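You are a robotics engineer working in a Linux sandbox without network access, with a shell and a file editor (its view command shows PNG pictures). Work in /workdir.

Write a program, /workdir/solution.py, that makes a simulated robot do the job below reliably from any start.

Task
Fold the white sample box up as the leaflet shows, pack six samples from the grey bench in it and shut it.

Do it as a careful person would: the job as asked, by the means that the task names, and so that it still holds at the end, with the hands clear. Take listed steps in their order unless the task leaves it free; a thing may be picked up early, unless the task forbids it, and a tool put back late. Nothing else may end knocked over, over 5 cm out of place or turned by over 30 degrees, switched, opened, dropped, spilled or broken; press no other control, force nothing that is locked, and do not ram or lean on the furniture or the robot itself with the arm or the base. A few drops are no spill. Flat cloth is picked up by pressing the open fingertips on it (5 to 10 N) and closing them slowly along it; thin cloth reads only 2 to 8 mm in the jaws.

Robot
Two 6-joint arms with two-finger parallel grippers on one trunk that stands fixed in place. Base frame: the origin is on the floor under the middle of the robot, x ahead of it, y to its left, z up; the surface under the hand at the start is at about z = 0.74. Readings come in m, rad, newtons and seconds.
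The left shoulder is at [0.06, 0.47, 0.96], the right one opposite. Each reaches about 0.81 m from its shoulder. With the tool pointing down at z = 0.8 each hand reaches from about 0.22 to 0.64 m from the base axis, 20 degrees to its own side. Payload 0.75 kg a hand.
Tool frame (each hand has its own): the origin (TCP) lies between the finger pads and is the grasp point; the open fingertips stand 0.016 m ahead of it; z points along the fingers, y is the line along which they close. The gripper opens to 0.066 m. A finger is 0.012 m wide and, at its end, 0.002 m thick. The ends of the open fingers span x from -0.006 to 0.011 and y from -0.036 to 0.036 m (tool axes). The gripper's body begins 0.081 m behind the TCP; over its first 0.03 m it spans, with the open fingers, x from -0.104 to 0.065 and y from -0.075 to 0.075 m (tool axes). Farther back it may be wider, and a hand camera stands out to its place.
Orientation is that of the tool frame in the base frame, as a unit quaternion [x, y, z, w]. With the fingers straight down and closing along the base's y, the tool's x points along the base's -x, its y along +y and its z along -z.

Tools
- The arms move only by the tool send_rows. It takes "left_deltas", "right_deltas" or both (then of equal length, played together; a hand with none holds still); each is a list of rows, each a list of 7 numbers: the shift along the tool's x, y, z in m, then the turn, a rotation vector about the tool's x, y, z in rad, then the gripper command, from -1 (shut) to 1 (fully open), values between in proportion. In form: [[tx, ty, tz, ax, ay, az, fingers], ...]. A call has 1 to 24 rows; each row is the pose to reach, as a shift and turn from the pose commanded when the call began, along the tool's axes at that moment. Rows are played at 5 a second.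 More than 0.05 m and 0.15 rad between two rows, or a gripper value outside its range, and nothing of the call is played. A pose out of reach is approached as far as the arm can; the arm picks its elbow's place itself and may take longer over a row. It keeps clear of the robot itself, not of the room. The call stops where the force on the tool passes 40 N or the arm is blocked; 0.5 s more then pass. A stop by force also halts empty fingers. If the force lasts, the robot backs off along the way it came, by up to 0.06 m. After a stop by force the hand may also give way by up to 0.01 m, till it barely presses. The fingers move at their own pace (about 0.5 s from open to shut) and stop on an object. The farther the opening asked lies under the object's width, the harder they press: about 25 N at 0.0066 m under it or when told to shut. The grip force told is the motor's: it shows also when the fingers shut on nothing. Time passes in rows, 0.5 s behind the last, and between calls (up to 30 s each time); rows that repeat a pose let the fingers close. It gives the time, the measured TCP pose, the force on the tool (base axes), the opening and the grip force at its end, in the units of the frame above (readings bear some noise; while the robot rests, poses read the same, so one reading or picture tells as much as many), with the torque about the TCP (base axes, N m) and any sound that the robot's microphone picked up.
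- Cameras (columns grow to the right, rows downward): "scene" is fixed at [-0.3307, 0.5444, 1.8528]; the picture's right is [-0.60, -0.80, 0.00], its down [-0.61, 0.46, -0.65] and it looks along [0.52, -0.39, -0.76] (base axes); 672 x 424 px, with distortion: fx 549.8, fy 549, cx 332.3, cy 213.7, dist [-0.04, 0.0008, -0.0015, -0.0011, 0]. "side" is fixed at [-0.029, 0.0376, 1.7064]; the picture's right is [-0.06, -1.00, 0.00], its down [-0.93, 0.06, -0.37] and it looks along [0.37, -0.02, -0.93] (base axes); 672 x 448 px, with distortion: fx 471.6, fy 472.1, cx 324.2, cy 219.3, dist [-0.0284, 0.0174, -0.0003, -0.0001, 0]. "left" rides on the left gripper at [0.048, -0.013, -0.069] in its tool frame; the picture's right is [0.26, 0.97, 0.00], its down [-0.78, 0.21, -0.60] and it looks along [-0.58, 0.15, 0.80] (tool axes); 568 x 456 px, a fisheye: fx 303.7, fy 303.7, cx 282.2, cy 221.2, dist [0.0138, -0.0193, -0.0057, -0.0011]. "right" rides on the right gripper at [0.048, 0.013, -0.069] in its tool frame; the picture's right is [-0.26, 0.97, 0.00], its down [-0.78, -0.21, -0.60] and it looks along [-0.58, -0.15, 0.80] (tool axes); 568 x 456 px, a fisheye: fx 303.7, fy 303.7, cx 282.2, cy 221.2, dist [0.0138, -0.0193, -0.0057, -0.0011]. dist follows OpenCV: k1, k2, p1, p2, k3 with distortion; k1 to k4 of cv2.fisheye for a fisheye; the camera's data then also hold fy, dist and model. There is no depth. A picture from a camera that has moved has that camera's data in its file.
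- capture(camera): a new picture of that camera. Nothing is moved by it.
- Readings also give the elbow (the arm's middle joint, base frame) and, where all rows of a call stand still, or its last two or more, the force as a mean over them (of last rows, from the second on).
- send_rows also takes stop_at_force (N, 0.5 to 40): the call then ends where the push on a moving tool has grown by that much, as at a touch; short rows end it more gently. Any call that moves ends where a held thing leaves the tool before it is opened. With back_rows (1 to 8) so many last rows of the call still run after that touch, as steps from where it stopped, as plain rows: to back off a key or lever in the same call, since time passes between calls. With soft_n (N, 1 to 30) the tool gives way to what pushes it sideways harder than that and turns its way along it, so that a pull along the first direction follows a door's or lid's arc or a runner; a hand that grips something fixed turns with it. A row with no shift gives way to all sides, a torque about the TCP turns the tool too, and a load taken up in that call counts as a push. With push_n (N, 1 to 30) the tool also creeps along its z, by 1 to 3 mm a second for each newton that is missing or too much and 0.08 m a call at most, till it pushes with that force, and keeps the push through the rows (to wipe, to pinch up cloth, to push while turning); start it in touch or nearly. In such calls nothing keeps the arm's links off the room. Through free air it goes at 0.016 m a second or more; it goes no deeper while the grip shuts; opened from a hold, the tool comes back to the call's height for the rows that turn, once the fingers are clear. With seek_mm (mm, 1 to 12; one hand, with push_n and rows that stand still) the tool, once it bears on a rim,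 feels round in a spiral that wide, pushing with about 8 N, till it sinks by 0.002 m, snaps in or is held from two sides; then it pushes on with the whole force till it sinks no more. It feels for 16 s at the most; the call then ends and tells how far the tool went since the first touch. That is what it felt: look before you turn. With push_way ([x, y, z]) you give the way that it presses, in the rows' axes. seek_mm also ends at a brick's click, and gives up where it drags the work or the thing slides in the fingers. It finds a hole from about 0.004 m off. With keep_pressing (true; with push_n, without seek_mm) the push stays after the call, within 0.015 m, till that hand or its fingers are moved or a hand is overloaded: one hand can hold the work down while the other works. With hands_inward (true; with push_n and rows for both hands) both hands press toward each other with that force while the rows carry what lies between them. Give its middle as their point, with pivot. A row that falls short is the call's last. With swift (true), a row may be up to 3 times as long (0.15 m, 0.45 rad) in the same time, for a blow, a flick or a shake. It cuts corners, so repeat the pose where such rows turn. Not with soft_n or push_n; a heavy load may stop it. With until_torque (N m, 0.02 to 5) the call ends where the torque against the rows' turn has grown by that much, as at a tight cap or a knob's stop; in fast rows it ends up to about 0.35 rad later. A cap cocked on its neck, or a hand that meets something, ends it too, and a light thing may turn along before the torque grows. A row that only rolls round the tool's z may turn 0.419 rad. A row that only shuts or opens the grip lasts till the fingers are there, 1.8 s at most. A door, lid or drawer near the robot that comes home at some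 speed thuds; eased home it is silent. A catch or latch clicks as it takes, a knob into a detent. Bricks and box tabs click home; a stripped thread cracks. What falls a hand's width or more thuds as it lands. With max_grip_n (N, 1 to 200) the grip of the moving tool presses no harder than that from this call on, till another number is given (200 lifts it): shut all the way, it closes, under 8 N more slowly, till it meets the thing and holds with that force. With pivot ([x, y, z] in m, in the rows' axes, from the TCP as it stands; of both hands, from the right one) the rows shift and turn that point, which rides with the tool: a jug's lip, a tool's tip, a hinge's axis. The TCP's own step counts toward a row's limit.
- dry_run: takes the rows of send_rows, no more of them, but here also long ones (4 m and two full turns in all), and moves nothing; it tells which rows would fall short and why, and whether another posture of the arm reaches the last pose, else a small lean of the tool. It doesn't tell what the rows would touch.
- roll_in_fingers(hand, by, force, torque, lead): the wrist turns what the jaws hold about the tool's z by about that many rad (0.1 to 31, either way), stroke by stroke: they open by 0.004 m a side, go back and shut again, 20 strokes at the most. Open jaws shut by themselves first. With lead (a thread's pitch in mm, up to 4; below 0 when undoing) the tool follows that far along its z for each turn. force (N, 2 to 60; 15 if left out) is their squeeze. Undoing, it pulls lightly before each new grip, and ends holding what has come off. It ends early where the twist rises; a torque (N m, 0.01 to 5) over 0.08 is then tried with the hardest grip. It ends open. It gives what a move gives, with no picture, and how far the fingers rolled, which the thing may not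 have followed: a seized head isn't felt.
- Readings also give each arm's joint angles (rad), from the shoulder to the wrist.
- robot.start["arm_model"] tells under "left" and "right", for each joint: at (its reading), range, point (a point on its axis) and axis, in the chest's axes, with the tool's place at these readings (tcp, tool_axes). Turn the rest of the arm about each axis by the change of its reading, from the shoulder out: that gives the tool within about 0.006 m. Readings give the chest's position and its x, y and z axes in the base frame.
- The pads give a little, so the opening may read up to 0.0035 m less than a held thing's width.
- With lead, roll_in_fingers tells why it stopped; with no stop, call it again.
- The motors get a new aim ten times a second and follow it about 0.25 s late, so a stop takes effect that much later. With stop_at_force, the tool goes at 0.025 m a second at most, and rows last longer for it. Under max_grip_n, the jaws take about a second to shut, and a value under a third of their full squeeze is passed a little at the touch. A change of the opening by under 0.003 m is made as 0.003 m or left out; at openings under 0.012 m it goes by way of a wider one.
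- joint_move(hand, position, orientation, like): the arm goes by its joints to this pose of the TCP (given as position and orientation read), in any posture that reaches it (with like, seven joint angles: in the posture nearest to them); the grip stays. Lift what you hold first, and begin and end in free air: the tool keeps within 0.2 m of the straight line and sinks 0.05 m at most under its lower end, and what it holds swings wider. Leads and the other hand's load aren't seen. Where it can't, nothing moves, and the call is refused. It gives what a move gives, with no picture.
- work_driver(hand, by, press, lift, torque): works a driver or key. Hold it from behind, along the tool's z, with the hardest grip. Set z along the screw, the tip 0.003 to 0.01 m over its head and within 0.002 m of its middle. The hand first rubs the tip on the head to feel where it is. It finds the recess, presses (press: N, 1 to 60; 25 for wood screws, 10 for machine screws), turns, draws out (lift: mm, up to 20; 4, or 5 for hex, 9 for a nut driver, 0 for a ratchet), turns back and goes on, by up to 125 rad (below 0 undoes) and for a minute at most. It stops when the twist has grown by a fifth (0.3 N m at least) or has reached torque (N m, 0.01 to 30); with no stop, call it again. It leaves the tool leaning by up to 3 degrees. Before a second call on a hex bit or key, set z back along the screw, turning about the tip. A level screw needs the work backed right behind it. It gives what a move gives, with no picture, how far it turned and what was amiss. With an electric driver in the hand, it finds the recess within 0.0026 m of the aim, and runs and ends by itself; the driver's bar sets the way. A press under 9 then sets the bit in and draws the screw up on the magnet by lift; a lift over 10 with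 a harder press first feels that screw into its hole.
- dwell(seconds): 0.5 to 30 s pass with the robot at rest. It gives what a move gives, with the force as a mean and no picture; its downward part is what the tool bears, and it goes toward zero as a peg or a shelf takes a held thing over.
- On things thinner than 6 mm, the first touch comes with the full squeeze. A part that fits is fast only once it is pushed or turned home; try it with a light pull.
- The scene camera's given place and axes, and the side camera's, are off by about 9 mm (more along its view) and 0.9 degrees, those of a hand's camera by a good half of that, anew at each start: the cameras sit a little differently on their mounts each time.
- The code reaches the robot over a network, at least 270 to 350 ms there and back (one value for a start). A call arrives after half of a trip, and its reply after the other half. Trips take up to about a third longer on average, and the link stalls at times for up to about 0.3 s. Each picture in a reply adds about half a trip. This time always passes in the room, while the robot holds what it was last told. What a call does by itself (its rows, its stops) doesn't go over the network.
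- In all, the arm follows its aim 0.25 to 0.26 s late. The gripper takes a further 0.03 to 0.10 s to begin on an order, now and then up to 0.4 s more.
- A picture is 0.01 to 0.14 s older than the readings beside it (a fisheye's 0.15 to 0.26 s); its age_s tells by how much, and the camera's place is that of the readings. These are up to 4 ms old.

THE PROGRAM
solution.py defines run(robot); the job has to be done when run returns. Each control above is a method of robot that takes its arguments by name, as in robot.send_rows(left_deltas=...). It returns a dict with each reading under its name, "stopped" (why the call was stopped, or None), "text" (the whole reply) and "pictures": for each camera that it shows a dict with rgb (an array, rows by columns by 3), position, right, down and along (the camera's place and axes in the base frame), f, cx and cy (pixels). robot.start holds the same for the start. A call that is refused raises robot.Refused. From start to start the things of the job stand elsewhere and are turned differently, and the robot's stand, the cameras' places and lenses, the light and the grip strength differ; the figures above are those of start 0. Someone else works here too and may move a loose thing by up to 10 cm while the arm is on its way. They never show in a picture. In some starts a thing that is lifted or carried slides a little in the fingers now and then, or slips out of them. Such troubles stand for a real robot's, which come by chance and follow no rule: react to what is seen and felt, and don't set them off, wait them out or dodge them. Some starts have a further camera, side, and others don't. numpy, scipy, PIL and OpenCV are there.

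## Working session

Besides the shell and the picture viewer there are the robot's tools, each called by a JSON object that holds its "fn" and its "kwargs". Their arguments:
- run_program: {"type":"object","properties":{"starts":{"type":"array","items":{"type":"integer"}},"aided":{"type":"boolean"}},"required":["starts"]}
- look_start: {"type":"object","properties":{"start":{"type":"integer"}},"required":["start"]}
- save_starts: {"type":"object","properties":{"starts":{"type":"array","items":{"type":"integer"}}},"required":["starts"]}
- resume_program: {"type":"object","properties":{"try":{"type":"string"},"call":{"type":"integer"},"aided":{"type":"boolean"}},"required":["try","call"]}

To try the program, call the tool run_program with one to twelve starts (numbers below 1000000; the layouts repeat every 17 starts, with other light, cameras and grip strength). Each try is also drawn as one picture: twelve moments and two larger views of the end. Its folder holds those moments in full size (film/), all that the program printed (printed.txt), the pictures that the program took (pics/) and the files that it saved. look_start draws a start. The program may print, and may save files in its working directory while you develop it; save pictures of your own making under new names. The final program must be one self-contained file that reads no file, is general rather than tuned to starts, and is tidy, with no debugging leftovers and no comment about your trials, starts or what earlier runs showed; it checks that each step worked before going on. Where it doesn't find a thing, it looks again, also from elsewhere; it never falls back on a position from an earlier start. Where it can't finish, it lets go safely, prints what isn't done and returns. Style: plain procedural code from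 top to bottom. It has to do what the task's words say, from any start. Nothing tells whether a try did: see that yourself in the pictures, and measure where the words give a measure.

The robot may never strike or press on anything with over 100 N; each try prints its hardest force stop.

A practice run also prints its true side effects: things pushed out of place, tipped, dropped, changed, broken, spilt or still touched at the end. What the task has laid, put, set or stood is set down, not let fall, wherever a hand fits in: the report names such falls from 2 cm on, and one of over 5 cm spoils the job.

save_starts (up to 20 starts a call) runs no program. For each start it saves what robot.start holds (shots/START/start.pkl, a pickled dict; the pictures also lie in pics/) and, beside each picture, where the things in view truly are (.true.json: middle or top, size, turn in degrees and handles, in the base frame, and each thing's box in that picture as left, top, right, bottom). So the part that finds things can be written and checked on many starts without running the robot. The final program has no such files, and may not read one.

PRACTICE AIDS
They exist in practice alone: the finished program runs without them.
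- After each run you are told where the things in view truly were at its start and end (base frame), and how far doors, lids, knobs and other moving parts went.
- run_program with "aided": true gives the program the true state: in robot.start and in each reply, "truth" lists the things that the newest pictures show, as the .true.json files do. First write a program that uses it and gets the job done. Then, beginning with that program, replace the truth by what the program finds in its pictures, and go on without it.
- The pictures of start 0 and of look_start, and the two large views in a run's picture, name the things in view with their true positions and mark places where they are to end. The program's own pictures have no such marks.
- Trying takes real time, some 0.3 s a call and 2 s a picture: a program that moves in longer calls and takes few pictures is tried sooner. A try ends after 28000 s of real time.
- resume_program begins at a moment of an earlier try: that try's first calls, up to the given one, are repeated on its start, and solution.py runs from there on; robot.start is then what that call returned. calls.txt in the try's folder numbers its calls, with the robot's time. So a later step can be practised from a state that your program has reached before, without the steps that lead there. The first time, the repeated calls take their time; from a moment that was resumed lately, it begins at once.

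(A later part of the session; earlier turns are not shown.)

```bash
cd /workdir && cat src/bb_find.py src/c_move.py src/d_look.py src/e_samples.py
```

```text
# ---------------------------------------------------------------- finding things

CELL = 0.002
GRID = np.stack(np.meshgrid(np.arange(0.05, 0.85, CELL), np.arange(-0.55, 0.75, CELL), indexing="ij"), -1)
SAMPLE = np.array([0.046, 0.056, 0.018])


def from_above(pic, image, height=0.0, coarse=1):
    """An image of this camera laid out on a level plane over the bench; zero where it isn't seen."""
    grid = GRID[::coarse, ::coarse]
    pixels = project(pic, eye_of(pic, S["x"])[0], np.dstack([grid, np.full(grid.shape[:2], BENCH + height)]))
    return cv2.remap(image.astype(np.float32), np.nan_to_num(pixels, nan=-9).astype(np.float32), None, cv2.INTER_LINEAR)


def search_box(pics, yaws):
    """Put the box where its shape covers most white and least grey in these pictures."""
    levels = [from_above(pic, np.interp(pic["grey"] / pic["white"], [0.15, 0.28, 0.5, 0.68], [0, -1, -1, 1]), coarse=3) for pic in pics]
    centre, best = box_pose()[:3, 3], (-np.inf,)
    for yaw in yaws:
        frames, score = panel_frames(frame(turn(Z, yaw), centre), fold_angles()), 0
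        for pic, level in zip(pics, levels):
            eye, shape = given_pose(pic)[:3, 3], np.zeros((141, 141), np.float32)
            for name in NAMES:
                corners = put(frames[name], np.c_[np.array(PANELS[name][3]) * MM, np.zeros(len(PANELS[name][3]))])
                shadow = eye + (corners - eye) * ((BENCH - eye[2]) / np.minimum(corners[:, 2:] - eye[2], -0.02))
                cv2.fillPoly(shape, [np.round((shadow - centre)[:, 1::-1] / (3 * CELL) + 70).astype(np.int32)], 1)
            ring = cv2.dilate(shape, np.ones((9, 9))) - shape
            score = score + cv2.filter2D(level, -1, shape - ring, borderType=cv2.BORDER_CONSTANT)
        score[GRID[::3, ::3, 0] > 0.63] = -np.inf
        cell = np.unravel_index(score.argmax(), score.shape)
        best = max(best, (score[cell], yaw, *GRID[::3, ::3][cell]))
    S["x"][SLOT["box"]] = [0, 0, np.radians(best[1]), best[2], best[3], 0]
    forget_box(0.015, 3)


def forget_box(shift, degrees):
    """The box may have slid and turned by about this much."""
    loosen(SLOT["box"], [0, 0, np.radians(degrees), shift, shift, 0])


def wood_in(pic):
    """How much each pixel looks like wood rather than bench, card or robot, from 0 to 1."""
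    colour = cv2.GaussianBlur(pic["rgb"].astype(np.float32), (0, 0), 0.8) + 8
    warmth = np.log(colour[..., 0] / colour[..., 2])
    lit = (pic["grey"] > 0.25 * pic["white"]) & (warmth < np.percentile(warmth, 70))
    return np.clip((warmth - np.median(warmth[lit]) - 0.2) / 0.2, 0, 1) * np.clip((colour[..., 0] - 26) / 8, 0, 1)


def samples_in(pic):
    """The labelled wooden blocks in a picture, as frames on the bench with x across their short side."""
    wood, area = wood_in(pic), np.s_[50:330, 30:400]
    top, foot = from_above(pic, wood, SAMPLE[2])[area], from_above(pic, wood)[area]
    bright = from_above(pic, pic["grey"], SAMPLE[2])[area]
    pale = np.clip((bright / (cv2.medianBlur(bright.astype(np.uint8), 61) + 10.0) - 0.9) / 0.5, 0, 1).astype(np.float32) * (1 - top)
    offsets = np.moveaxis(np.mgrid[-23:24, -23:24], 0, -1) * CELL
    best, yaws = np.zeros(top.shape), np.zeros(top.shape)
    for yaw in range(0, 360, 5):
        across, along = np.moveaxis(offsets @ turn(Z, yaw)[:2, :2], -1, 0)
        outside = np.maximum(abs(across) - SAMPLE[0] / 2, abs(along) - SAMPLE[1] / 2)
        body, label, ring = (np.float32(mask / mask.sum()) for mask in (
            (outside < 0) & (along < 0.008), (abs(across) < 0.018) & (abs(along - 0.0165) < 0.006), (outside > 0) & (outside < 0.008)))
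        score = cv2.filter2D(top, -1, body - 0.3 * label) - 1.3 * cv2.filter2D(np.minimum(top, foot), -1, ring)
        score *= np.sqrt(np.clip(cv2.filter2D(pale, -1, label - ring) / 0.6, 0, 1))
        yaws[score > best], best = yaw, np.maximum(best, score)
    best[(GRID[area][..., 0] > 0.64) & (GRID[area][..., 1] > -0.12)] = 0
    found = []
    while best.max() > 0.72:
        cell = np.unravel_index(best.argmax(), best.shape)
        found.append(frame(turn(Z, yaws[cell]), [*GRID[area][cell], BENCH]))
        best[np.linalg.norm(GRID[area] - GRID[area][cell], axis=2) < 0.052] = 0
    return found


# ---------------------------------------------------------------- moving

def joint_lags(hand, q):
    """How far each joint sags under the arm's weight, and how far its friction holds it back, in rad."""
    frames = chain(hand, q)
    points = np.array([frames[1][:3, 3], frames[2][:3, 3], frames[4][:3, 3], put(frames[6], [-0.015, 0, -0.1])])
    weights = np.array([4.0, 6.1, 6.9, 6.1])
    load = np.zeros(6)
    for j, first in ((1, 0), (2, 1), (3, 3), (4, 3)):
        load[j] = np.cross(weights[first:] @ (points[first:] - frames[j][:3, 3]), -Z) @ frames[j][:3, :3] @ AXES[j] * SIGN[hand][j]
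    return load * [0, 0.0026, 0.0025, 0.012, 0.012, 0], [0.0035, 0.003, 0.004, 0.002, 0.002, 0.005] + abs(load) * [0, 0.0013, 0.0013, 0, 0, 0]


def note(reply):
    S["reply"] = reply
    S["clicks"] += str(reply.get("heard")).count("click")
    for hand in HANDS:
        q = np.delete(reply[hand + "_joint angles"], 2)
        S["q"][hand] = joints_for(hand, frame(chain(hand, q)[-1][:3, :3], reply[hand + "_position"] + S["tcp_fix"][hand] @ chain(hand, q)[-1][:3, :3].T), q)
    return reply


def begin(robot):
    start = robot.start
    S.update(robot=robot, q={}, aim={}, goal={}, drag={}, strain={}, mount={}, tcp_fix={}, opening={}, pins={}, adrift=set(HANDS), clicks=0)
    begin_estimate()
    for hand in HANDS:
        model = start["arm_model"][hand]
        q = np.delete(model["at"], 2)
        T = chain(hand, q)[-1]
        S["mount"][hand] = inv(T) @ given_pose(start["pictures"][hand])
        S["tcp_fix"][hand] = (T[:3, 3] - model["tcp"] - start["chest position"]) @ T[:3, :3]
        S["q"][hand], S["goal"][hand], S["opening"][hand] = q, q, JAW
        S["drag"][hand] = S["strain"][hand] = np.zeros(6)
    S["reply"] = start


def solve(hand, T, like):
    """The joint readings at which the tool truly is at T."""
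    q = joints_for(hand, T, like)
    for _ in range(3):
        q = joints_for(hand, T @ inv(true_tool(hand, q)) @ chain(hand, q)[-1], q)
    return q


def where(hand):
    return true_tool(hand, S["q"][hand])


def meant(hand):
    return true_tool(hand, S["goal"][hand])


def told(hand, q):
    """The pose to command for joint angles q."""
    return chain(hand, q)[-1] @ frame(p=-S["tcp_fix"][hand])


def swing(hand, T):
    """Go to T by the joints, through free air. After this the commanded pose is known exactly."""
    q = solve(hand, T, S["goal"][hand])
    aim = told(hand, q - joint_lags(hand, q)[0])
    S["adrift"].discard(hand)
    note(S["robot"].joint_move(hand=hand, position=aim[:3, 3].tolist(), like=np.insert(q, 2, 0).tolist(),
                               orientation=Rotation.from_matrix(aim[:3, :3]).as_quat().tolist()))
    S["aim"][hand], S["goal"][hand], S["drag"][hand], S["strain"][hand] = aim, q, np.zeros(6), np.zeros(6)


def between(A, B, step=0.025, degrees=6):
    count = int(max(np.linalg.norm(B[:3, 3] - A[:3, 3]) / step, np.degrees(np.linalg.norm(rotvec(A[:3, :3].T @ B[:3, :3]))) / degrees)) + 1
    return [blend(A, B, (k + 1) / count) for k in range(count)]


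def row(T, opening=None, force=None, at=None):
    """One row: the tool's true pose, the jaws' opening, and a force that the hand is to exert at a point."""
    return T, opening, np.zeros(6) if force is None else np.r_[np.cross(put(T, TIP) if at is None else at, force), force]


def command(hand, T, opening, wrench):
    """The pose and grip to command for a row. It leads the joints' sag and friction, and the force asked for."""
    q = solve(hand, T, S["goal"][hand])
    strain = GIVE * SIGN[hand] * [wrench @ twists(F)[:, :3] @ axis for F, axis in zip(chain(hand, q), AXES)]
    S["drag"][hand] = np.clip(S["drag"][hand] + (q + strain - S["goal"][hand] - S["strain"][hand]) / 0.002, -1, 1)
    S["goal"][hand], S["strain"][hand] = q, strain
    S["opening"][hand] = S["opening"][hand] if opening is None else opening
    sag, friction = joint_lags(hand, q)
    return told(hand, q + strain - sag + 0.9 * friction * S["drag"][hand]), np.clip(2 * S["opening"][hand] / JAW - 1, -1, 1)


BODY = np.array([(x, y, z) for z, xs, ys in ((-76, (-22, 22), (-75, 75)), (-69, (65,), (-25, 25)), (-85, (-104,), (-22, 22)))
                 for x in xs for y in ys]) * MM


def body_gap(T):
    """How far the hand's body keeps from the bench and from the robot's platform."""
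    x, _, z = put(T, BODY).T
    return min((z - BENCH).min(), np.maximum(x - 0.18, z - 0.83).min())


def play(paths, **options):
    """Play rows, {hand: [row, ...]}, while a hand that pins keeps pressing."""
    expect(all(body_gap(T) > min(0.004, body_gap(meant(hand)) - 0.002) for hand in paths for T, _, _ in paths[hand]), "a hand would come too low")
    steps, last = [], dict(S["aim"])
    for k in range(max(len(path) for path in paths.values())):
        aims = {hand: command(hand, *path[min(k, len(path) - 1)]) for hand, path in paths.items()}
        parts = max(len(between(last[hand], aim, 0.048, 8.4)) for hand, (aim, _) in aims.items())
        steps += [dict(S["pins"], **{hand: (blend(last[hand], aim, (i + 1) / parts), grip) for hand, (aim, grip) in aims.items()}) for i in range(parts)]
        last = {hand: aim for hand, (aim, _) in aims.items()}
    while steps:
        now, steps, rows = steps[:24], steps[24:], {}
        for hand in now[0]:
            deltas = [(inv(S["aim"][hand]) @ step[hand][0], step[hand][1]) for step in now]
            rows[hand + "_deltas"] = [[*D[:3, 3].tolist(), *rotvec(D[:3, :3]).tolist(), float(grip)] for D, grip in deltas]
            S["aim"][hand] = now[-1][hand][0]
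        reply = note(S["robot"].send_rows(**rows, **options))
        if reply["stopped"] or any("out of reach" in key for key in reply):
            for hand in HANDS if reply["stopped"] else paths:
                S["aim"][hand] = told(hand, S["q"][hand] - joint_lags(hand, S["q"][hand])[0])
                S["adrift"].add(hand)
            if "left the tool" not in str(reply["stopped"]):
                for hand in HANDS:
                    S["goal"][hand], S["strain"][hand] = S["q"][hand], np.zeros(6)
                raise Setback(reply["stopped"] or "a pose was out of reach")
            steps = now[max(0, int(re.search(r"row (\d+)", reply["text"]).group(1)) - 2):] + steps


def stages(*stops, step=5):
    """Even steps through a list of tuples of numbers."""
    return [p for a, b in zip(stops, stops[1:]) for p in np.linspace(a, b, int(abs(np.subtract(b, a)).max() / step) + 2)[1:]]


def toward(hand, T, opening=None, step=0.01):
    """Rows that lead straight to T."""
    return [row(P, opening) for P in between(meant(hand), T, step)]


def move(hand, T, opening=None, step=0.02):
    play({hand: toward(hand, T, opening, step)})


def settle(hand, T, within=0.0008, tries=3):
    """Bring the fingertips to T against the joints' friction."""
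    for _ in range(tries):
        if np.linalg.norm(put(where(hand), TIP) - put(T, TIP)) < within:
            break
        q = solve(hand, T, S["goal"][hand])
        miss = q - S["q"][hand]
        sag, friction = joint_lags(hand, q)
        lead = joints_for(hand, S["aim"][hand] @ frame(p=S["tcp_fix"][hand]), q) - S["q"][hand] + sag
        way = np.sign(miss) * (abs(miss) > 0.0008)
        lead = np.where(way == 0, lead, way * np.maximum(lead * way, 0.8 * friction))
        aim = told(hand, q - sag + lead)
        delta = inv(S["aim"][hand]) @ aim
        row = np.r_[delta[:3, 3], rotvec(delta[:3, :3]), np.clip(2 * S["opening"][hand] / JAW - 1, -1, 1)].tolist()
        S["aim"][hand], S["goal"][hand], S["drag"][hand] = aim, q, np.clip(lead / friction, -1, 1)
        note(S["robot"].send_rows(**{hand + "_deltas": [row, row]}))


def picture(name):
    return prepare(name, S["robot"].capture(camera=name)["pictures"][name])


def pose_at(point, along, closing):
    """The tool pose with the middle of its fingertips at a point, its fingers and its jaws in these directions."""
    z = unit(along)
    y = unit(np.asarray(closing, float) - z * np.dot(closing, z))
    R = np.array([np.cross(y, z), y, z]).T
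    return frame(R, point - R @ TIP)


def view_pose(hand, target, distance, along, closing):
    """The tool pose whose camera has the target a little above the middle of its picture."""
    R = pose_at(target, along, closing)[:3, :3]
    return frame(R, target - R @ (S["mount"][hand][:3, 3] + distance * unit(S["mount"][hand][:3, :3] @ [0, -0.25, 1])))


def finger_at(point, along, closing, opening):
    """The tool pose with the inner edge of one fingertip at a point; the other finger lies toward `closing`."""
    T = pose_at(point, along, closing)
    return shifted(T, T[:3, 1] * opening / 2)


def flipped(T, stalk):
    """The same grip, turned so that the side with the long camera stalk faces that way."""
    if T[:3, 0] @ stalk <= 0:
        return T
    return pose_at(put(T, TIP), T[:3, 2], -T[:3, 1])


def travel(hand, T, opening=None, height=0.09):
    """Up, across by the joints with the fingertips at least this high, and down to T."""
    start = meant(hand)
    up, over = (shifted(P, Z * max(0, BENCH + height - put(P, TIP)[2])) for P in (start, T))
    a, b = solve(hand, up, S["goal"][hand]), solve(hand, over, None)
    across = [true_tool(hand, q) for q in np.linspace(a, b, 13)]
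    count = max(len(between(P, Q, 0.04 / 12, 7.5 / 12)) for P, Q in zip(across, across[1:]))
    across = [true_tool(hand, q) for q in np.linspace(a, b, count + 1)[1:]]
    across = [shifted(P, Z * max(0, BENCH + height - put(P, TIP)[2])) for P in across]
    rows = [row(P) for P in between(start, up, 0.02)]
    if hand in S["adrift"]:
        play({hand: rows})
        swing(hand, up)
        rows = []
    play({hand: rows + [row(P, opening) for P in across + between(over, T, 0.02)]})


def own_side(hand):
    return np.sign(SHOULDER[hand][1])


def outward(hand, point):
    """The level direction from a hand's shoulder to a point."""
    return unit((point - SHOULDER[hand]) * [1, 1, 0])


def reach_slack(hand, T):
    q = solve(hand, T, None)
    return slack(q) - 20 * np.linalg.norm(true_tool(hand, q)[:3, 3] - T[:3, 3])


def withdraw(hand):
    """Take a hand out of the way, over the lid if that stands up."""
    T = pose_at([0.33, 0.38 * own_side(hand), 0.98], -Z, Y)
    if len(between(meant(hand), T)) > 1 or hand in S["adrift"]:
        travel(hand, T, height=0.22 if hand == "left" and fold_angles()["back wall"] > 10 else 0.09)


def make_room(hand):
    """Withdraw the other hand, unless it holds the box."""
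    for other in set(HANDS) - {hand} - set(S["pins"]):
        withdraw(other)


def keep_pressing(hand):
    """From now on this hand's last row is repeated in every call."""
    S["pins"][hand] = S["aim"][hand], 2 * S["opening"][hand] / JAW - 1


def let_go(hand, back=0.03):
    """Stop pressing, loosen the grip and draw the fingers back the way they point."""
    S["pins"].pop(hand, None)
    T, width = meant(hand), S["reply"][hand + "_width"]
    loose = min(JAW, width + 0.012) if S["opening"][hand] < width - 0.001 else None
    rows = [row(T)] * 2 + [row(T, loose)] * 3 * (loose is not None)
    play({hand: rows + [row(P) for P in between(T, T @ frame(p=-Z * back), 0.012)]}, max_grip_n=200)


# ---------------------------------------------------------------- looking at the box

def on_box(x, y, z=0):
    return put(box_pose(), np.array([x, y, z]) * MM)


def box_way(x, y, z=0):
    return box_pose()[:3, :3] @ unit([x, y, z])


def ray(out, degrees):
    """The direction that many degrees up and over from `out`."""
    return out * np.cos(np.radians(degrees)) + Z * np.sin(np.radians(degrees))


def angle_of(name):
    return fold_angles()[name]


def panel(name, changes=()):
    """The frame of a panel, with some folds at other angles."""
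    return panel_frames(box_pose(), dict(fold_angles(), **dict(changes)))[name]


def on_panel(name, x, y, changes=()):
    """Where a point of the blank's underside (mm) is, and the direction in which its panel folds."""
    T = panel(name, changes)
    return put(T, [x * MM, y * MM, 0]), T[:3, 2]


def set_fold(name, degrees, spread):
    i = fold_slot(name)
    S["x"][i], S["P"][i], S["P"][:, i] = np.radians(degrees), 0, 0
    loosen(i, np.radians(spread))


def set_box(T, shift, degrees):
    S["x"][SLOT["box"]] = [0, 0, rotvec(T[:3, :3])[2], *T[:2, 3], 0]
    forget_box(shift, degrees)


def look(camera, unsure=()):
    """Take a picture and bring the estimate into line with it. The folds named may stand at any angle."""
    pic = picture(camera)
    result = match_box(pic, unsure)
    good = result["good"]
    if good.sum() >= 25 and good.mean() > 0.35:
        accept(result)
    else:
        expect(len(good) < 80, "the box is not as I expected it")
    return pic


def inspect(hand, x, y, unsure=(), distance=0.23, height=0.09):
    """Look at this part of the box from above, as steeply as the arm's reach allows."""
    target = on_box(x, y, 20)
    out = outward(hand, target)
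    poses = (view_pose(hand, target, distance, -Z + lean * out, np.cross(Z, out)) for lean in np.arange(-0.2, 1.5, 0.1))
    T = next((T for T in poses if reach_slack(hand, T) > 0.25), None)
    expect(T is not None, "the box is out of reach")
    make_room(hand)
    travel(hand, T, JAW, height)
    return look(hand, unsure)


def find_box():
    """Search the whole bench for the box."""
    search_box([picture(name) for name in S["robot"].start["pictures"]], range(-60, 61, 4))


def survey(again):
    """Find the blank, and learn from it where the hands and cameras truly are."""
    if not again:
        for hand in HANDS:
            pic = prepare(hand, S["robot"].start["pictures"][hand])
            accept(fit(pic, finger_edges, (20, 12, 6, 3, 3), S["x"], 1))
            swing(hand, where(hand))
        withdraw("right")
        find_box()
    for target, along, closing in (((0, 0), (0, 0, -1), Y), ((0, 30), (0, -0.3, -1), X), ((-20, 20), (0.4, 0, -1), X + Y), ((0, 0), (0, -0.2, -1), Y - X)):
        travel("left", view_pose("left", on_box(*target), 0.21, along, closing))
        look("left")
    withdraw("left")
    for along, closing in (((0.3, 0.6, -1), Y - X), ((0.2, 0.7, -1), Y), ((0.3, 0.4, -1), 0.3 * Y - X)):
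        T = view_pose("right", on_box(0, -110), 0.25, along, closing)
        while reach_slack("right", T) < 0.1:
            T = shifted(T, -0.02 * outward("right", T[:3, 3]))
        travel("right", T)
        look("right")


# ---------------------------------------------------------------- samples

def leaflet_gap(T):
    """How far the hand's body keeps from where the leaflet may stand."""
    x, y, z = put(T, BODY).T
    return np.maximum(0.585 + 0.55 * (z - BENCH) - x, -0.12 - y).min()


def merge(known, seen):
    return [F for F in known if all(np.linalg.norm(F[:3, 3] - T[:3, 3]) > 0.035 for T in seen)] + seen


def find_samples(count=6):
    """That many samples on the bench, from as many views as it takes."""
    found = []
    for x, y in ((0.44, -0.12), (0.53, -0.33), (0.54, -0.06), (0.36, -0.08), (0.4, -0.33), (0.62, -0.2), (0.44, 0.02), (0.3, -0.2)):
        target = np.array([x, y, BENCH])
        out = outward("right", target)
        travel("right", view_pose("right", target, 0.3, -Z + 0.1 * out, np.cross(Z, out)), JAW)
        found = merge(found, samples_in(picture("right")))
        if len(found) == count:
            return found
    raise Setback(f"I see {len(found)} samples on the bench, not {count}")


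def sample_grip(sample, others, height):
    """The handiest grip on a sample, as a pose in its frame; None if it is out of reach."""
    best, grip = 0, None
    for yaw in (0, 90, 180, 270):
        for lean in range(-30, 31, 10):
            for roll in (-8, 0, 8):
                R = turn(Z, yaw) @ turn(X, lean) @ turn(Y, roll)
                G = pose_at(Z * height, -R[:, 2], R[:, 0])
                T = sample @ G
                fingers = put(T, [TIP + Y * 0.037, TIP - Y * 0.037])
                free = min([(abs(put(inv(O), fingers))[:, :2] - SAMPLE[:2] / 2).max(1).min() for O in others], default=1)
                score = 100 - abs(lean) / 2 - 2 * abs(roll) - 20 * (yaw % 180 > 0) - 5000 * max(0, 0.01 - free) - 40 * (T[0, 0] > 0)
                if score > best and min(body_gap(T), leaflet_gap(T)) > 0.015 and reach_slack("right", T) > 0.08:
                    best, grip = score, G
    return grip


def holding():
    return 0.038 < S["reply"]["right_width"] < 0.06 and S["reply"]["right_grasp_force"] > 5


def pick(sample, grip):
    """Take a sample with the right hand, after a last look at it. False if it has gone or was missed."""
    travel("right", shifted(sample @ grip, Z * 0.06), JAW, 0.07)
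    seen = [T for T in samples_in(picture("right")) if np.linalg.norm(T[:3, 3] - sample[:3, 3]) < 0.03]
    if not seen:
        return False
    T = S["taken"] = (seen[0] if seen[0][:3, 0] @ sample[:3, 0] > 0 else seen[0] @ frame(turn(Z, 180))) @ grip
    play({"right": toward("right", shifted(T, Z * 0.025), step=0.015) + [row(shifted(T, Z * up)) for up in (0.018, 0.011, 0.005, 0, 0)]})
    settle("right", T, 0.0015, 2)
    play({"right": [row(T, 0)] * 4})
    if not holding():
        play({"right": [row(T, JAW)] * 2})
    return holding()


def set_down(T, height):
    """Carry the held sample to a tool pose and let go. False if it was lost on the way."""
    travel("right", shifted(T, Z * 0.012), height=height)
    held, width = holding(), S["reply"]["right_width"]
    if held:
        play({"right": [row(shifted(T, Z * 0.005)), row(T), row(T, force=-3 * Z), row(T, force=-3 * Z)] + [row(T, min(JAW, width + 0.01))] * 3})
    return held


def park(sample, others):
    """Move a sample to a free spot on the right. Gives its new place, or None if it has to be looked for again."""
    grip = sample_grip(sample, others, 0.008)
    if grip is None:
        slide({"right": sample[:3, 3] + Z * SAMPLE[2]}, frame(p=-outward("right", sample[:3, 3]) * 0.07), 7, 0.016)
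    elif pick(sample, grip):
        spots = [frame(turn(Z, yaw), [x, y, BENCH]) for y in (-0.375, -0.295) for x in (0.59, 0.51, 0.43, 0.35) for yaw in (0, 180, 90, 270)]
        place = next((P for P in spots if all(np.linalg.norm(P[:3, 3] - T[:3, 3]) > 0.072 for T in others)
                      and reach_slack("right", P @ grip) > 0.1 and (P @ grip)[0, 0] < 0.5), None)
        expect(place is not None, "there is no room to put a sample aside")
        if set_down(place @ grip, 0.045):
            return place
    return None


def clear_bench(again):
    """Put the samples aside, so that the box can come to where both hands reach it."""
    samples = find_samples()
    for _ in range(20):
        samples.sort(key=lambda T: np.linalg.norm(T[:3, 3] - [0.4, -0.35, BENCH]))
        todo = [T for T in samples if T[1, 3] > -0.28]
        if not todo:
            S["samples"] = samples
            return
        others = [T for T in samples if T is not todo[0]]
        place = park(todo[0], others)
        samples = find_samples() if place is None else others + [place]
    raise Setback("the samples could not be put aside")
```

```bash
cd /workdir && cat src/f_tray.py src/g_lid.py src/h_run.py
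```

```text
# ---------------------------------------------------------------- holding and sliding the box

def tips_on(hand, point, twist=0.0):
    """Both fingertips on a level face, with the hand leaning toward its shoulder as far as its reach needs."""
    lean = np.arcsin(np.clip((np.linalg.norm((point - SHOULDER[hand])[:2]) - 0.52) / 0.216, 0.1, 0.72))
    out = turn(Z, twist) @ outward(hand, point)
    return pose_at(point + Z * 0.005 * np.sin(lean), ray(out, np.degrees(lean) - 90), np.cross(Z, out))


def slide(spots, motion, press, opening=JAW):
    """Press fingertips on something, {hand: point}, and carry them through a motion along the bench and a little beyond, as they slip."""
    ends = {}
    for hand, start in spots.items():
        way = put(motion, start) - start
        end = start + 1.1 * way + unit(way) * min(0.008, np.linalg.norm(way))
        twist = np.degrees(rotvec(motion[:3, :3])[2] - np.arcsin(np.cross(outward(hand, start), outward(hand, end))[2]))
        ends[hand] = tips_on(hand, start, -twist / 2), tips_on(hand, end, twist / 2), (0.55 * unit(way) - Z) * press
        travel(hand, shifted(ends[hand][0], Z * 0.025), opening)
    count, paths = max(len(between(A, B, 0.012, 2.5)) for A, B, _ in ends.values()), {}
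    for hand, (A, B, drag) in ends.items():
        rows = [row(shifted(A, Z * up)) for up in (0.017, 0.01, 0.005, 0.002, 0)] + [row(A, force=-Z * press * k) for k in (0.5, 1, 1)]
        rows += [row(blend(A, B, t), force=drag) for t in np.linspace(0, 1, count + 1)[1:]]
        paths[hand] = rows + [row(B, force=drag)] * 2 + [row(B, force=-Z * press)] + [row(shifted(B, Z * up)) for up in (0, 0.01, 0.025)]
    play(paths)


def shift_box(x, y):
    """Slide the box square to the robot, with its base's middle at x, y. Turning it takes both hands."""
    for _ in range(6):
        centre, askew = on_box(0, 0), abs(box_way(1, 0)[1]) > 0.06
        if not askew and (abs(centre[:2] - [x, y]) < [0.008, 0.012]).all():
            return
        if centre[1] < 0.15 and (askew or abs(centre[1] - y) > 0.05):
            spots, goal = {"left": on_box(0, 190, 3), "right": on_box(0, -45, 3)}, frame(p=[x, y, BENCH])
        else:
            spots, goal = {"left": on_box(0, 45, 3)}, frame(box_pose()[:3, :3], [min(x, centre[0]) if askew else x, y, BENCH])
        slide(spots, goal @ inv(box_pose()), 11)
        set_box(goal, 0.01, 3)
        inspect("left", 0, 30)
    raise Setback("the box would not slide into place")


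def pin(hand, x, y, z, lean, press, opening=0.06, stalk=-1, roll=0):
    """Hold the card down with the fingertips; the hand leans toward its own side."""
    def pose():
        side = own_side(hand)
        along = turn(box_way(0, 1), roll) @ turn(box_way(-side, 0), lean) @ -Z
        return flipped(pose_at(on_box(x, y, z + 5 * np.sin(np.radians(lean))), along, box_way(1, 0)), stalk * side * Y)

    if hand not in S["pins"]:
        make_room(hand)
        travel(hand, shifted(pose(), Z * 0.02), opening)
        look(hand)
        play({hand: toward(hand, pose(), step=0.006) + [row(pose(), force=-Z * press * k) for k in (0.3, 0.6, 1)]})
        keep_pressing(hand)


def unpin(hand):
    del S["pins"][hand]
    T = meant(hand)
    play({hand: [row(T, force=-Z * 8), row(T)] + [row(shifted(T, Z * up)) for up in (0.008, 0.02)]})


# ---------------------------------------------------------------- the sides

STARTED = 9


def rub_up(hand, name, edge, hinge, top, stalk, lean=0, follow=0.6):
    """Carry a point of a panel's free edge up about a crease by `top` degrees, and down again.

    The jaws shut with little force, so that one fingertip bears steadily on the edge."""
    width = 0.048

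    def rub(angle, opening=0.0, lift=0.0, down=0.0):
        out, pivot = box_way(*np.subtract(edge, hinge)), on_box(*hinge, 1.5)
        tip = on_panel(name, *edge)[0]
        tip[2] = max(tip[2] - 0.008, BENCH + (0.1 + 5 * np.sin(np.radians(lean))) * MM) + lift * MM
        force = (ray(out, angle + 90) * min(angle / 12, 1) * 0.25 / ((tip - pivot) @ out) - ray(out, angle) * 5) * (opening == 0)
        tip, R = put(about(pivot, np.cross(out, Z), angle), tip), turn(np.cross(out, Z), follow * angle)
        T = flipped(finger_at(tip, R @ turn(box_way(-own_side(hand), 0), lean) @ ray(out, 263), R @ -out, width), stalk)
        return row(T, opening, force - Z * down, tip)

    wide = width + 0.008
    travel(hand, *rub(0, wide, 30)[:2], height=0.07)
    look(hand)
    hover = rub(0, wide, 5)[0]
    move(hand, hover, step=0.01)
    settle(hand, hover)
    flat = on_panel(name, *edge)[0][2] < BENCH + 0.004
    play({hand: [rub(0, wide, 2), rub(0, wide)] + [rub(0, wide, down=2 * flat)] * 2})
    play({hand: [rub(0, down=2 * flat)] * 4}, max_grip_n=4)
    if flat:
        play({hand: [rub(0, down=down) for down in (10, 20, 20)]})
    play({hand: [rub(0, down=down * flat) for down in (10, 4, 0)] + [rub(angle) for angle in np.linspace(0, top / 3, 7)[1:]]})
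    if S["reply"][hand + "_width"] > 0.004:
        play({hand: [rub(angle) for angle in np.linspace(top / 3, top, 9)[1:]]})
        play({hand: [rub(angle) for angle in np.linspace(top, 2, 10)[1:]]})
    T = meant(hand)
    play({hand: [row(T, JAW)] * 3 + [row(shifted(T, Z * 0.02))]}, max_grip_n=200)
    forget_box(0.002, 1)


def start_sides(again):
    """No finger gets under a flat side. Tip the blank up about each side's crease, which leaves that side raised a little."""
    if min(map(angle_of, SIDES)) < STARTED:
        shift_box(0.418, 0.122)
    if angle_of("left side") < STARTED:
        pin("right", -93, 10, 3, 35, 22, 0, roll=-12)
        rub_up("left", "right side", (141.4, 60), (-96.5, 60), 40 + 3 * again, Y)
        unpin("right")
        set_fold("left side", 15, 5)
        inspect("left", 0, 0, SIDES)
        expect(angle_of("left side") >= STARTED, "the near side stayed flat")
    if angle_of("right side") < STARTED:
        pin("left", 93, 20, 3, 25, 22, 0)
        rub_up("right", "left side", (-141.4, -55), (96.5, -55), 40 + 3 * again, Y, 25, 0)
        withdraw("right")
        unpin("left")
        set_fold("left side", 30, 10)
        set_fold("right side", 15, 5)
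        inspect("left", 0, 0, SIDES)
        expect(angle_of("right side") >= STARTED, "the far side stayed flat")


def press_over(name, press):
    """Push a raised side over, almost flat, with the inner face of one left finger. It springs back to upright."""
    across, opening, top = (1 if "right" in name else -1), 0.05, 166

    def push(angle, force=0.0, gap=0.0):
        out, origin = box_way(across, 0), on_box(96.5 * across, 40, 1.5)
        reach = np.interp(angle, [70, 100], [min(12, 45 * np.sin(np.radians(first)) - 0.5), 11])
        tip = origin + (ray(out, angle) * 45 + ray(out, angle - 90) * 1.5 - ray(out, max(angle, 85)) * reach + out * gap) * MM
        T = flipped(finger_at(tip, ray(out, np.interp(angle, [30, 90], [262, 269])), -out, opening), Y)
        return row(T, opening, ray(out, np.interp(angle, [15, 40, 60, 180], [175, 150, 155, 270])) * force, tip)

    first = angle_of(name)
    travel("left", shifted(push(first, gap=6)[0], Z * 0.04), opening)
    look("left")
    first = angle_of(name)
    rows = toward("left", push(first, gap=6)[0]) + [push(first, gap=6), push(first, gap=2), push(first, 3), push(first, 6)]
    play({"left": rows + [push(angle, 7) for angle in np.arange(first, 90, 6)]})
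    play({"left": [push(angle, 5) for angle in np.linspace(max(first, 90), 135, 10)]})
    play({"left": [push(angle, np.interp(angle, [135, 152, top], [5, 8, press])) for angle in np.linspace(139, top, 14)]})
    play({"left": [push(top, press)] * 20})
    play({"left": [push(angle, 5 * (angle - 90) / (top - 90)) for angle in np.linspace(top, 80, 10)]})
    move("left", shifted(meant("left"), Z * 0.04), step=0.015)
    set_fold(name, 90, 4)
    for ear in FRONT_EARS + BACK_EARS:
        if PANELS[ear][0] == name:
            set_fold(ear, -39, 5)
    forget_box(0.001, 0.5)


def fold_sides(again):
    for name in SIDES[::-1]:
        if angle_of(name) < 85:
            pin("right", 0, -65, 3, 38, 25)
            press_over(name, 18 + 2 * again)
    if "right" in S["pins"]:
        unpin("right")
    inspect("left", 0, 0)
    expect(min(map(angle_of, SIDES)) > 84 - 2 * again, "a side does not stand upright")


# ---------------------------------------------------------------- ears and the double front wall

# corners of the last 28 mm of a finger
FINGER = np.array([(3.5 + way * (5 + 0.34 * back), -thick, 16 - back) for back in (0, 28) for way in (-1, 1) for thick in (0.087 * back, 1.5 + 0.45 * back)]) * MM


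def sweep_ear(hand, name, top, stalk):
    """Swing an ear in with one fingertip, low down, so that the side stays as it is."""
    across, along = (1 if "right" in name else -1), (1 if "back" in name else -1)
    opening, fingers = 0.05, turn(box_way(-own_side(hand), 0), 26) @ -Z

    def push(angle, force=0.0, gap=0.0):
        spot, inward = on_panel(name, across * 110, along * 123, {name: angle})
        T = finger_at(spot, fingers, box_way(-across, 0), opening)
        corners = put(T, FINGER - Y * opening / 2)
        return row(flipped(shifted(T, -inward * (((corners - spot) @ inward).max() + gap)), stalk * own_side(hand) * Y), opening, inward * force)

    travel(hand, shifted(push(angle_of(name), gap=0.02)[0], Z * 0.045), opening)
    look(hand)
    first = angle_of(name)
    rows = toward(hand, push(first, gap=0.02)[0], step=0.012) + [push(first, gap=0.01)]
    play({hand: rows + [push(angle, 1.5) for angle in np.arange(first, 60, 8)]})
    play({hand: [push(angle, 1.5) for angle in np.linspace(max(first, 60), top, 12)] + [push(top, 1.5)]})
    play({hand: [push(angle) for angle in np.linspace(top, 85, 5)] + [row(shifted(push(75)[0], Z * up)) for up in (0.015, 0.04)]})
    set_fold(name, 0.55 * top - 4, 5)
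    set_fold(PANELS[name][0], angle_of(PANELS[name][0]) - 3, 4)
    forget_box(0.001, 0.5)


def pin_base():
    if "left" not in S["pins"]:
        shift_box(0.415, -0.055)
        pin("left", 0, 45, 3, 40, 25)


def fold_front_ears(again):
    for name in FRONT_EARS:
        if angle_of(name) < 68:
            pin_base()
            sweep_ear("right", name, 150 + 4 * again, -1)
    inspect("right", 0, -90, FRONT_EARS)
    expect(min(map(angle_of, FRONT_EARS)) > 66, "a front ear did not stay in")


def front_state():
    """The front wall's angle, and that of the inner wall against it."""
    return angle_of("front wall"), angle_of("wall top") + angle_of("inner wall")


def roll_front():
    """Raise the front wall and roll the inner wall over the ears with the leading finger, till the jaws stand astride both."""
    def push(front, roll, force=0.0, gap=0.0):
        out, angle, top = box_way(0, -1), front + roll, np.clip(roll - 13, roll / 2, 90)
        edge, inward = on_panel("inner wall", 0, -175.5, zip(FRONT, (front, top, roll - top)))
        lean = np.interp(angle, [30, 90], [32, 0])
        slope = max(angle, 114 - lean)
        reach = min(0.01, (edge[2] - BENCH - 0.003) / max(0.1, np.sin(np.radians(min(slope, 90)))))
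        tip = edge - ray(out, slope) * reach + out * gap - inward * np.interp(angle, [180, 240], [0.001, 0])
        opening = np.clip((on_box(0, -83.5) - tip) @ out + np.interp(angle, [150, 180, 210], [0.015, 0.006, 0]), 0, JAW) * (angle > 130)
        T = flipped(finger_at(tip, ray(out, 270 - lean), out, opening), X)
        return row(T, opening, ray(out, 180 + front - np.interp(angle, [30, 90], [30, 0])) * force, tip)

    travel("right", shifted(push(*front_state(), gap=0.008)[0], Z * 0.03), 0)
    look("right")
    first = front_state()
    stops = [first] + [stop for stop in ((35, 22), (40, 60), (50, 85), (70, 85), (87, 85), (89, 110), (90, 135)) if sum(stop) > sum(first)]
    rows = toward("right", push(*first, gap=0.008)[0], step=0.008) + [push(*first, gap=gap) for gap in (0.008, 0.004, 0)] + [push(*first, 4)]
    play({"right": rows + [push(*p, 4) for p in stages(*stops[:2], step=4)]})
    play({"right": [push(*p, 4) for p in stages(*stops[1:], step=5)]})


def latch():
    """Pinch the double wall together and tilt the hand, so that the tabs ride over the base to their slots."""
    out = box_way(0, -1)

    def pinch(width, tilt, height, opening=None, force=3):
        T = flipped(finger_at(on_box(0, -83.5, height), ray(out, 270 - tilt), -out, width * MM), X)
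        return row(T, width * MM if opening is None else opening, -out * force)

    if S["opening"]["right"] == JAW:
        travel("right", pinch(33, -2, 60, force=0)[0], 0.033)
    for _ in range(4):
        play({"right": [pinch(*p) for p in ((33, -2, 24), (31, -4, 19), (29, -6, 14), (28, -8, 10), (28, -8, 10))]})
        play({"right": [pinch(width, tilt, 13, 0) for width, tilt in ((24, -8), (20, -8), (18, -8), (15, -4), (13, 0), (11, 4), (11, 4))]})
        if S["reply"]["right_width"] < 0.012:
            break
    expect(0.006 < S["reply"]["right_width"] < 0.012, "the inner wall did not come down")
    play({"right": [pinch(11, tilt, 13, 0) for tilt in (0, -4, -8)] + [pinch(11, -4, 16, 0.025, 0)] * 3})
    move("right", shifted(meant("right"), Z * 0.06), step=0.015)
    for name, angle in zip(SIDES + FRONT_EARS + FRONT, (90, 90, 90, 90, 90, 82, 97)):
        set_fold(name, angle, 5 if angle != 90 else 1.5)
    forget_box(0.001, 0.5)


def pin_wall_top(press=22):
    pin("right", 0, -76, 48, 0, press, stalk=1)


def fold_front(again):
    pin_base()
    if on_panel("inner wall", 0, -175.5)[0][2] < BENCH + 0.004:
        rub_up("right", "inner wall", (0, -175.5), (0, -81.5), 38 + 3 * again, X)
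        for name, angle in zip(FRONT, (7, 4, 2)):
            set_fold(name, angle, 3)
        inspect("right", 0, -110)
        expect(on_panel("inner wall", 0, -175.5)[0][2] > BENCH + 0.004, "the front wall stayed flat")
    if sum(front_state()) < 240:
        roll_front()
    latch()
    pin_wall_top(22 + 2 * min(again, 2))
    for name in FRONT:
        set_fold(name, 90, 1.5)
    expect(S["clicks"] >= 2 or again > 1, "the tabs did not click")
    unpin("left")


def fold_back_ears(again):
    for name in BACK_EARS:
        if angle_of(name) < 80:
            pin_wall_top()
            sweep_ear("left", name, 168 + 2 * again, 1)
    inspect("left", 0, 110, BACK_EARS)
    expect(min(map(angle_of, BACK_EARS)) > 79, "a back ear did not stay in")
    if "right" in S["pins"]:
        unpin("right")


# ---------------------------------------------------------------- the lid

def front_grip():
    return flipped(pose_at(on_box(0, -77.5, 20), -Z, box_way(0, 1)), X)


def grip_front():
    """The right hand holds the tray by its front wall."""
    if "right" not in S["pins"]:
        make_room("right")
        travel("right", shifted(front_grip(), Z * 0.05), 0.04)
        look("right")
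        T = front_grip()
        play({"right": toward("right", T) + [row(T)] + [row(T, 0)] * 4 + [row(T, 0, -Z * 8)] * 2})
        expect(0.006 < S["reply"]["right_width"] < 0.012, "I missed the front wall")
        keep_pressing("right")


def raise_lid(again):
    """Tip the tray so that the lid leaves the bench, slip a finger under it, and swing it up with the back wall."""
    def fork(chord, slope, depth):
        out = box_way(0, 1)
        tip = on_box(-30, 81.5, 1.5) + ray(out, chord) * 0.232 + ray(out, 180 + max(slope, chord)) * depth * MM
        return row(flipped(finger_at(tip, ray(out, 180 + slope), ray(out, 90 + slope), JAW), X), JAW)

    grip_front()
    if angle_of("back wall") < 25:
        first, top = max(12, angle_of("back wall") + 0.8 * angle_of("lid") - 2), 100 + 4 * again
        travel("left", *fork(first, 28, -25)[:2])
        tipped = [row(about(on_box(0, -83), box_way(1, 0), angle) @ meant("right"), 0, -Z * 8) for angle in np.linspace(0, 17 + 12 - first, 8)]
        play({"right": tipped + tipped[-1:] * 2})
        keep_pressing("right")
        play({"left": [fork(first, 28, depth) for depth in np.linspace(-25, 45, 7)]})
        play({"right": tipped[::-1] + tipped[:1] * 2})
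        keep_pressing("right")
        play({"left": [fork(*p) for p in stages((first, 28, 45), (30, 38, 50), (60, 45, 55), (top, 58, 60))]})
        play({"left": [fork(*p) for p in stages((top, 58, 60), (60, 50, 45), (45, 45, 20), (45, 45, -30), step=8)]})
        set_fold("back wall", 38, 6)
        set_fold("lid", 2, 3)
        forget_box(0.002, 1)
    inspect_lid(["back wall"])
    expect(angle_of("back wall") > 25, "the lid did not stay up")


def inspect_lid(unsure):
    travel("left", view_pose("left", on_box(0, 215, 100), 0.23, -Z - 0.1 * box_way(0, 1), box_way(1, 0)), JAW, 0.22)
    look("left", unsure)


def bend_in_air(name, spot, along, stops):
    """Take a flap of the raised lid by its faces and carry it through (back wall, flap) angles."""
    G = pose_at(np.array([*spot, 1.5]) * MM, along, -Z)

    def grip(wall, angle, back=0.0):
        return panel(name, {"back wall": wall, name: angle}) @ G @ frame(p=-Z * back)

    travel("left", grip(angle_of("back wall"), angle_of(name), 0.05), 0.05, height=0.22)
    look("left")
    first = angle_of("back wall"), angle_of(name)
    play({"left": [row(grip(*first, back)) for back in (0.05, 0.04, 0.03, 0.02, 0.01, 0, 0)] + [row(grip(*first), 0)] * 4})
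    expect(0.0008 < S["reply"]["left_width"] < 0.005, "I missed the " + name)
    play({"left": [row(grip(*p)) for p in stages(first, stops[0])]})
    play({"left": [row(grip(*p)) for p in stages(*stops)] + [row(grip(*stops[1]), 0.025)] * 3 + [row(grip(*stops[1], back)) for back in (0.015, 0.03, 0.05)]})
    set_fold("back wall", 35, 4)
    set_fold("lid", angle_of("lid"), 3)
    set_fold(name, stops[1][1] - 3, 4)


def bend_lid_flaps(again):
    """The wings are bent only so far that they stay springy: their friction on the sides keeps the lid shut."""
    for name, spot, along, stops in (("left lid wing", (-117.5, 250), (0.24, -0.97, 0), ((42, 98), (42, 52))),
                                     ("right lid wing", (117.5, 250), (-0.24, -0.97, 0), ((42, 98), (42, 52))),
                                     ("lid flap", (-30, 301), (0, -1, 0), ((24, 112), (36, 60)))):
        if angle_of(name) < 38:
            grip_front()
            bend_in_air(name, spot, along, stops)
            inspect_lid([name])
            expect(angle_of(name) >= 38, f"the {name} did not stay bent")
    withdraw("left")


# ---------------------------------------------------------------- packing

SLOTS = ((55, 35), (-54, 35), (0.5, 35), (55, -31), (-54, -31), (0.5, -31))


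def carry_box(x, y, yaw):
    """Slide the tray by its front wall."""
    goal = frame(turn(Z, yaw), [x, y, BENCH])
    if len(between(box_pose(), goal, 0.015, 5)) > 1:
        grip_front()
        T = meant("right")
        end = goal @ inv(box_pose()) @ T
        del S["pins"]["right"]
        play({"right": [row(P, 0, -Z * 2) for P in between(T, end, 0.01, 2)] + [row(end, 0, -Z * 2)] + [row(end, 0.04)] * 3 + [row(shifted(end, Z * up)) for up in (0.02, 0.04, 0.06)]})
        set_box(goal, 0.004, 2)


def put_in(grip, x, y):
    """Set the held sample down in the tray, with the outer finger staying clear of the side."""
    def pose():
        return box_pose() @ frame(p=np.array([x, y, 3]) * MM) @ grip

    travel("right", shifted(pose(), Z * 0.052), height=0.068)
    look("right")
    if holding():
        T, width = pose(), S["reply"]["right_width"]
        play({"right": toward("right", shifted(T, Z * 0.003), step=0.009) + [row(T), row(T)]})
        T = shifted(T, -box_way(1, 0) * np.sign(round(x / 50)) * 0.0015)
        play({"right": [row(T, width + 0.004)] * 3 + [row(shifted(T, Z * up)) for up in (0.005, 0.012, 0.03, 0.05)]})
        forget_box(0.002, 1)


def pack(again):
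    carry_box(0.41, -0.12, -10)
    grip = flipped(pose_at(Z * 0.012, -Z, X), -Y)
    for _ in range(16):
        packed = packed_in(inspect("right", 0, 0))
        if len(packed) == 6:
            return
        loose = S["samples"] = S["samples"] if len(S["samples"]) == 6 - len(packed) else find_samples(6 - len(packed))
        loose.sort(key=lambda T: np.linalg.norm(T[:3, 3] - on_box(0, 0)))
        sample = loose.pop(0)
        sample = sample if sample[0, 0] > 0 else sample @ frame(turn(Z, 180))
        free = [slot for slot in SLOTS if all(np.linalg.norm(T[:3, 3] - on_box(*slot, 3)) > 0.04 for T in packed)]
        expect(free, "there is no room left in the box")
        if pick(sample, grip):
            put_in(grip, *free[0])
    raise Setback("the samples could not be packed")


# ---------------------------------------------------------------- shutting

def lid_at(theta, **flaps):
    """The folds when the lid stands theta degrees above the tray."""
    wall = min(90, 180 - theta - np.interp(theta, [80, 145], [10, 0]))
    return dict(zip(LID, (wall, 180 - theta - wall)), **{name.replace("_", " "): angle for name, angle in flaps.items()})


def lid_angle():
    return 180 - angle_of("back wall") - angle_of("lid")


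def set_lid(theta, spread):
    for name, angle in lid_at(theta).items():
        set_fold(name, angle, spread)


def near_corner(theta, wing, depth, slope):
    """The left fingertips astride the lid's near crease, pushing the lid."""
    folds = lid_at(theta, left_lid_wing=wing)
    inner, down = on_panel("lid", -62, 241.5, folds)
    outer = on_panel("left lid wing", -92.5 - depth, 241.5, folds)[0]
    across = unit(inner - outer)
    T = flipped(pose_at((inner + outer) / 2, -np.cross(across, np.cross(ray(box_way(0, 1), slope), across)), across), -Y)
    return row(shifted(T, -down * 0.005 * abs(T[:3, 0] @ down)), np.linalg.norm(inner - outer), down * 1.5)


def near_wing(theta, wing, push=0.0):
    """One left fingertip on the near wing, the other just over the lid."""
    folds, width = lid_at(theta, left_lid_wing=wing), 0.064
    lid, outer = panel("lid", folds), on_panel("left lid wing", -121.5, 243.5, folds)[0]
    x, y, z = put(inv(lid), outer)
    across = unit(put(lid, [x + np.sqrt(width ** 2 - (z + 0.006) ** 2), y, -0.006]) - outer)
    T = flipped(finger_at(outer, -np.cross(across, np.cross(ray(box_way(0, 1), 62), across)), across, width), -Y)
    return row(T, width, box_way(1, 0) * push, outer)


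def far_wing(theta, wing, push=0.0, back=0.0, opening=0.0):
    """The right hand's grip on the faces of the far wing."""
    G = pose_at(np.array([118.5, 246.5, 1.5]) * MM, turn(Z, -37) @ -Y, Z)
    return row(panel("right lid wing", lid_at(theta, right_lid_wing=wing)) @ G @ frame(p=-Z * back), opening, box_way(-1, 0) * push)


def front_corner(theta, flap, behind, depth, push=0.0):
    """The right fingertips astride the lid's front crease."""
    folds = lid_at(theta, lid_flap=flap)
    upper = on_panel("lid", 45, 279.5 - behind, folds)[0]
    lower, inward = on_panel("lid flap", 45, 279.5 + depth, folds)
    T = flipped(pose_at((upper + lower) / 2, np.cross(box_way(1, 0), lower - upper), lower - upper), X)
    return row(T, np.linalg.norm(lower - upper), inward * push)


def short_of(hand, way):
    """How far the fingertips are short of where they are meant to be, along a direction."""
    return (put(meant(hand), TIP) - put(where(hand), TIP)) @ way


def backstop(hand, x, y, z, lean, height):
    """Stand the fingertips against a wall, so that the tray can't slide that way."""
    side = own_side(hand)
    T = flipped(pose_at(on_box(x, y, z), turn(box_way(-side, 0), lean) @ -Z, box_way(1, 0)), -Y)
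    travel(hand, shifted(T, box_way(0, side) * 0.02), 0.05, height)
    move(hand, T, step=0.006)


def lean_lid():
    first = lid_angle() + 18
    backstop("right", 0, -86, 33, 40, 0.09)
    stops = [stop for stop in ((163, 5, 35, 42), (120, 5, 35, 45), (90, 5, 35, 55), (70, 20, 35, 60), (53, 35, 34, 62)) if stop[0] < first + 20]
    travel("left", shifted(near_corner(*stops[0])[0], box_way(0, 1) * 0.05), 0.064, height=0.17)
    play({"left": [near_corner(*p) for p in stages(*stops)]})
    set_lid(53, 2)
    forget_box(0.002, 1)
    look("left")
    move("right", shifted(meant("right"), box_way(0, -1, 1) * 0.03))


def wings_in():
    """Squeeze both wings in against each other and lower them between the sides."""
    def squeeze(*stops, step=5):
        path = stages(*stops, step=step)
        play({"left": [near_wing(p[0], p[1], p[3]) for p in path], "right": [far_wing(p[0], p[2], p[3]) for p in path]})

    travel("right", far_wing(lid_angle(), angle_of("right lid wing"), 0, 0.06)[0], 0.04, height=0.06)
    look("right")
    theta, wing, push = lid_angle(), angle_of("right lid wing"), 5.0
    play({"right": [far_wing(theta, wing, 0, back, 0.04) for back in (0.05, 0.04, 0.03, 0.02, 0.01, 0, 0)] + [far_wing(theta, wing)] * 4})
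    expect(0.0008 < S["reply"]["right_width"] < 0.005, "I missed the far wing")
    move("left", *near_wing(theta, 40)[:2], 0.005)
    squeeze((theta, 40, wing, 0), (53, 50, 60, 0), (53, 98, 95, push))
    for high, low in ((53, 53), (53, 53), (53, 48), (48, 44), (44, 39), (39, 34)):
        before, push = push, np.clip(push + 300 * (short_of("left", box_way(1, 0)) + short_of("right", box_way(-1, 0))), 2, 12)
        squeeze((high, 98, 95, before), (low, 98, 95, push), (low, 98, 95, push), step=2.5)
    squeeze((34, 98, 95, push), (34, 88, 90, 0.7 * push), (34, 80, 88, 0))
    on_lid = near_corner(34, 55, 30, 60)
    play({"left": toward("left", *on_lid[:2], 0.005) + [on_lid]})
    play({"right": [far_wing(34, 90, 0, back, 0.008) for back in (0, 0, 0, 0.01, 0.025, 0.05, 0.075)]})
    play({"left": [near_corner(*p) for p in stages((34, 55, 30, 60), (22, 55, 26, 58), step=3)]})
    set_lid(22, 2)
    for name in WINGS:
        set_fold(name, 88, 3)
    forget_box(0.003, 1.5)
    look("right")


def tuck_in():
    """Bend the lid's flap down behind the front wall and press the lid home."""
    def press(theta, lean, force=0.0, up=0.0):
        spot = on_panel("lid", 45, 253.5, lid_at(theta))[0] + Z * up
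        return row(flipped(finger_at(spot, ray(box_way(0, 1), 270 + lean), box_way(0, -1), 0.05), X), 0.05, -Z * force, spot)

    T, opening, _ = front_corner(22, 45, 30, 28)
    travel("right", shifted(T, Z * 0.03), opening, height=0.14)
    move("right", T, step=0.008)
    move("left", shifted(meant("left"), box_way(0, 0.7, 1) * 0.05))
    backstop("left", -20, 86, 36, 45, 0.11)
    play({"right": [front_corner(*p) for p in stages((22, 45, 30, 28, 0), (22, 56, 30, 27, 0), (21, 108, 26, 24, 7))]})
    play({"right": [front_corner(*p) for p in stages((21, 108, 26, 24, 7), (9, 106, 26, 21, 7), step=2)]})
    play({"right": [press(*p) for p in stages((9, 35), (8, 5), (0, -5), step=4)] + [press(0, -5, force) for force in (4, 8, 12, 12)]})
    play({"right": [press(0, -5, force) for force in (6, 0)] + [press(0, -5, 0, up) for up in (0.005, 0.02, 0.06)]})
    move("left", shifted(meant("left"), box_way(0, 1, 1) * 0.05))
    set_lid(0, 2)
    set_fold("lid flap", 89, 2)
    forget_box(0.008, 3)


def shut(again):
    carry_box(0.41, -0.12, -10)
    lean_lid()
    wings_in()
    tuck_in()
    inspect("right", 0, -20)
    expect(lid_angle() < 3, "the lid is not down")


# ---------------------------------------------------------------- the job

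# what is done, how, and the folds that a failed try may leave at any angle
STEPS = (("finding the blank", survey, []),
         ("putting the samples aside", clear_bench, []),
         ("starting the sides", start_sides, SIDES),
         ("folding the sides up", fold_sides, SIDES + FRONT_EARS + BACK_EARS),
         ("turning the front ears in", fold_front_ears, FRONT_EARS),
         ("rolling the front wall over", fold_front, FRONT + FRONT_EARS + FRONT),
         ("turning the back ears in", fold_back_ears, BACK_EARS),
         ("raising the back wall", raise_lid, LID),
         ("bending the lid's flaps", bend_lid_flaps, LID + WINGS + ["lid flap"]),
         ("packing the samples", pack, []),
         ("shutting the lid", shut, LID + WINGS + ["lid flap"]))
TRIES = 4


def stand_back():
    """Put down what is held and take both hands away."""
    if holding() and "taken" in S:
        set_down(S["taken"], 0.07)
    for hand in HANDS:
        let_go(hand, 0.05 * (put(where(hand), TIP)[2] < BENCH + 0.2))
    for hand in HANDS:
        withdraw(hand)


def carry_out(step, folds):
    """Try a step till it works. After a setback, let go and see afresh how the box stands."""
    for again in range(TRIES):
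        try:
            if again:
                stand_back()
                find_box()
                inspect("left", 0, 40, folds, 0.3, 0.2)
            step(again)
            return True
        except (Setback, S["robot"].Refused) as trouble:
            print("Setback:", trouble)
    return False


def run(robot):
    begin(robot)
    for number, (_, step, folds) in enumerate(STEPS):
        if not carry_out(step, folds):
            print("Not done:", ", ".join(name for name, _, _ in STEPS[number:]))
            break
    else:
        print("The box is folded, packed and shut.")
    try:
        stand_back()
    except (Setback, robot.Refused) as trouble:
        print("The hands could not be taken away:", trouble)
```

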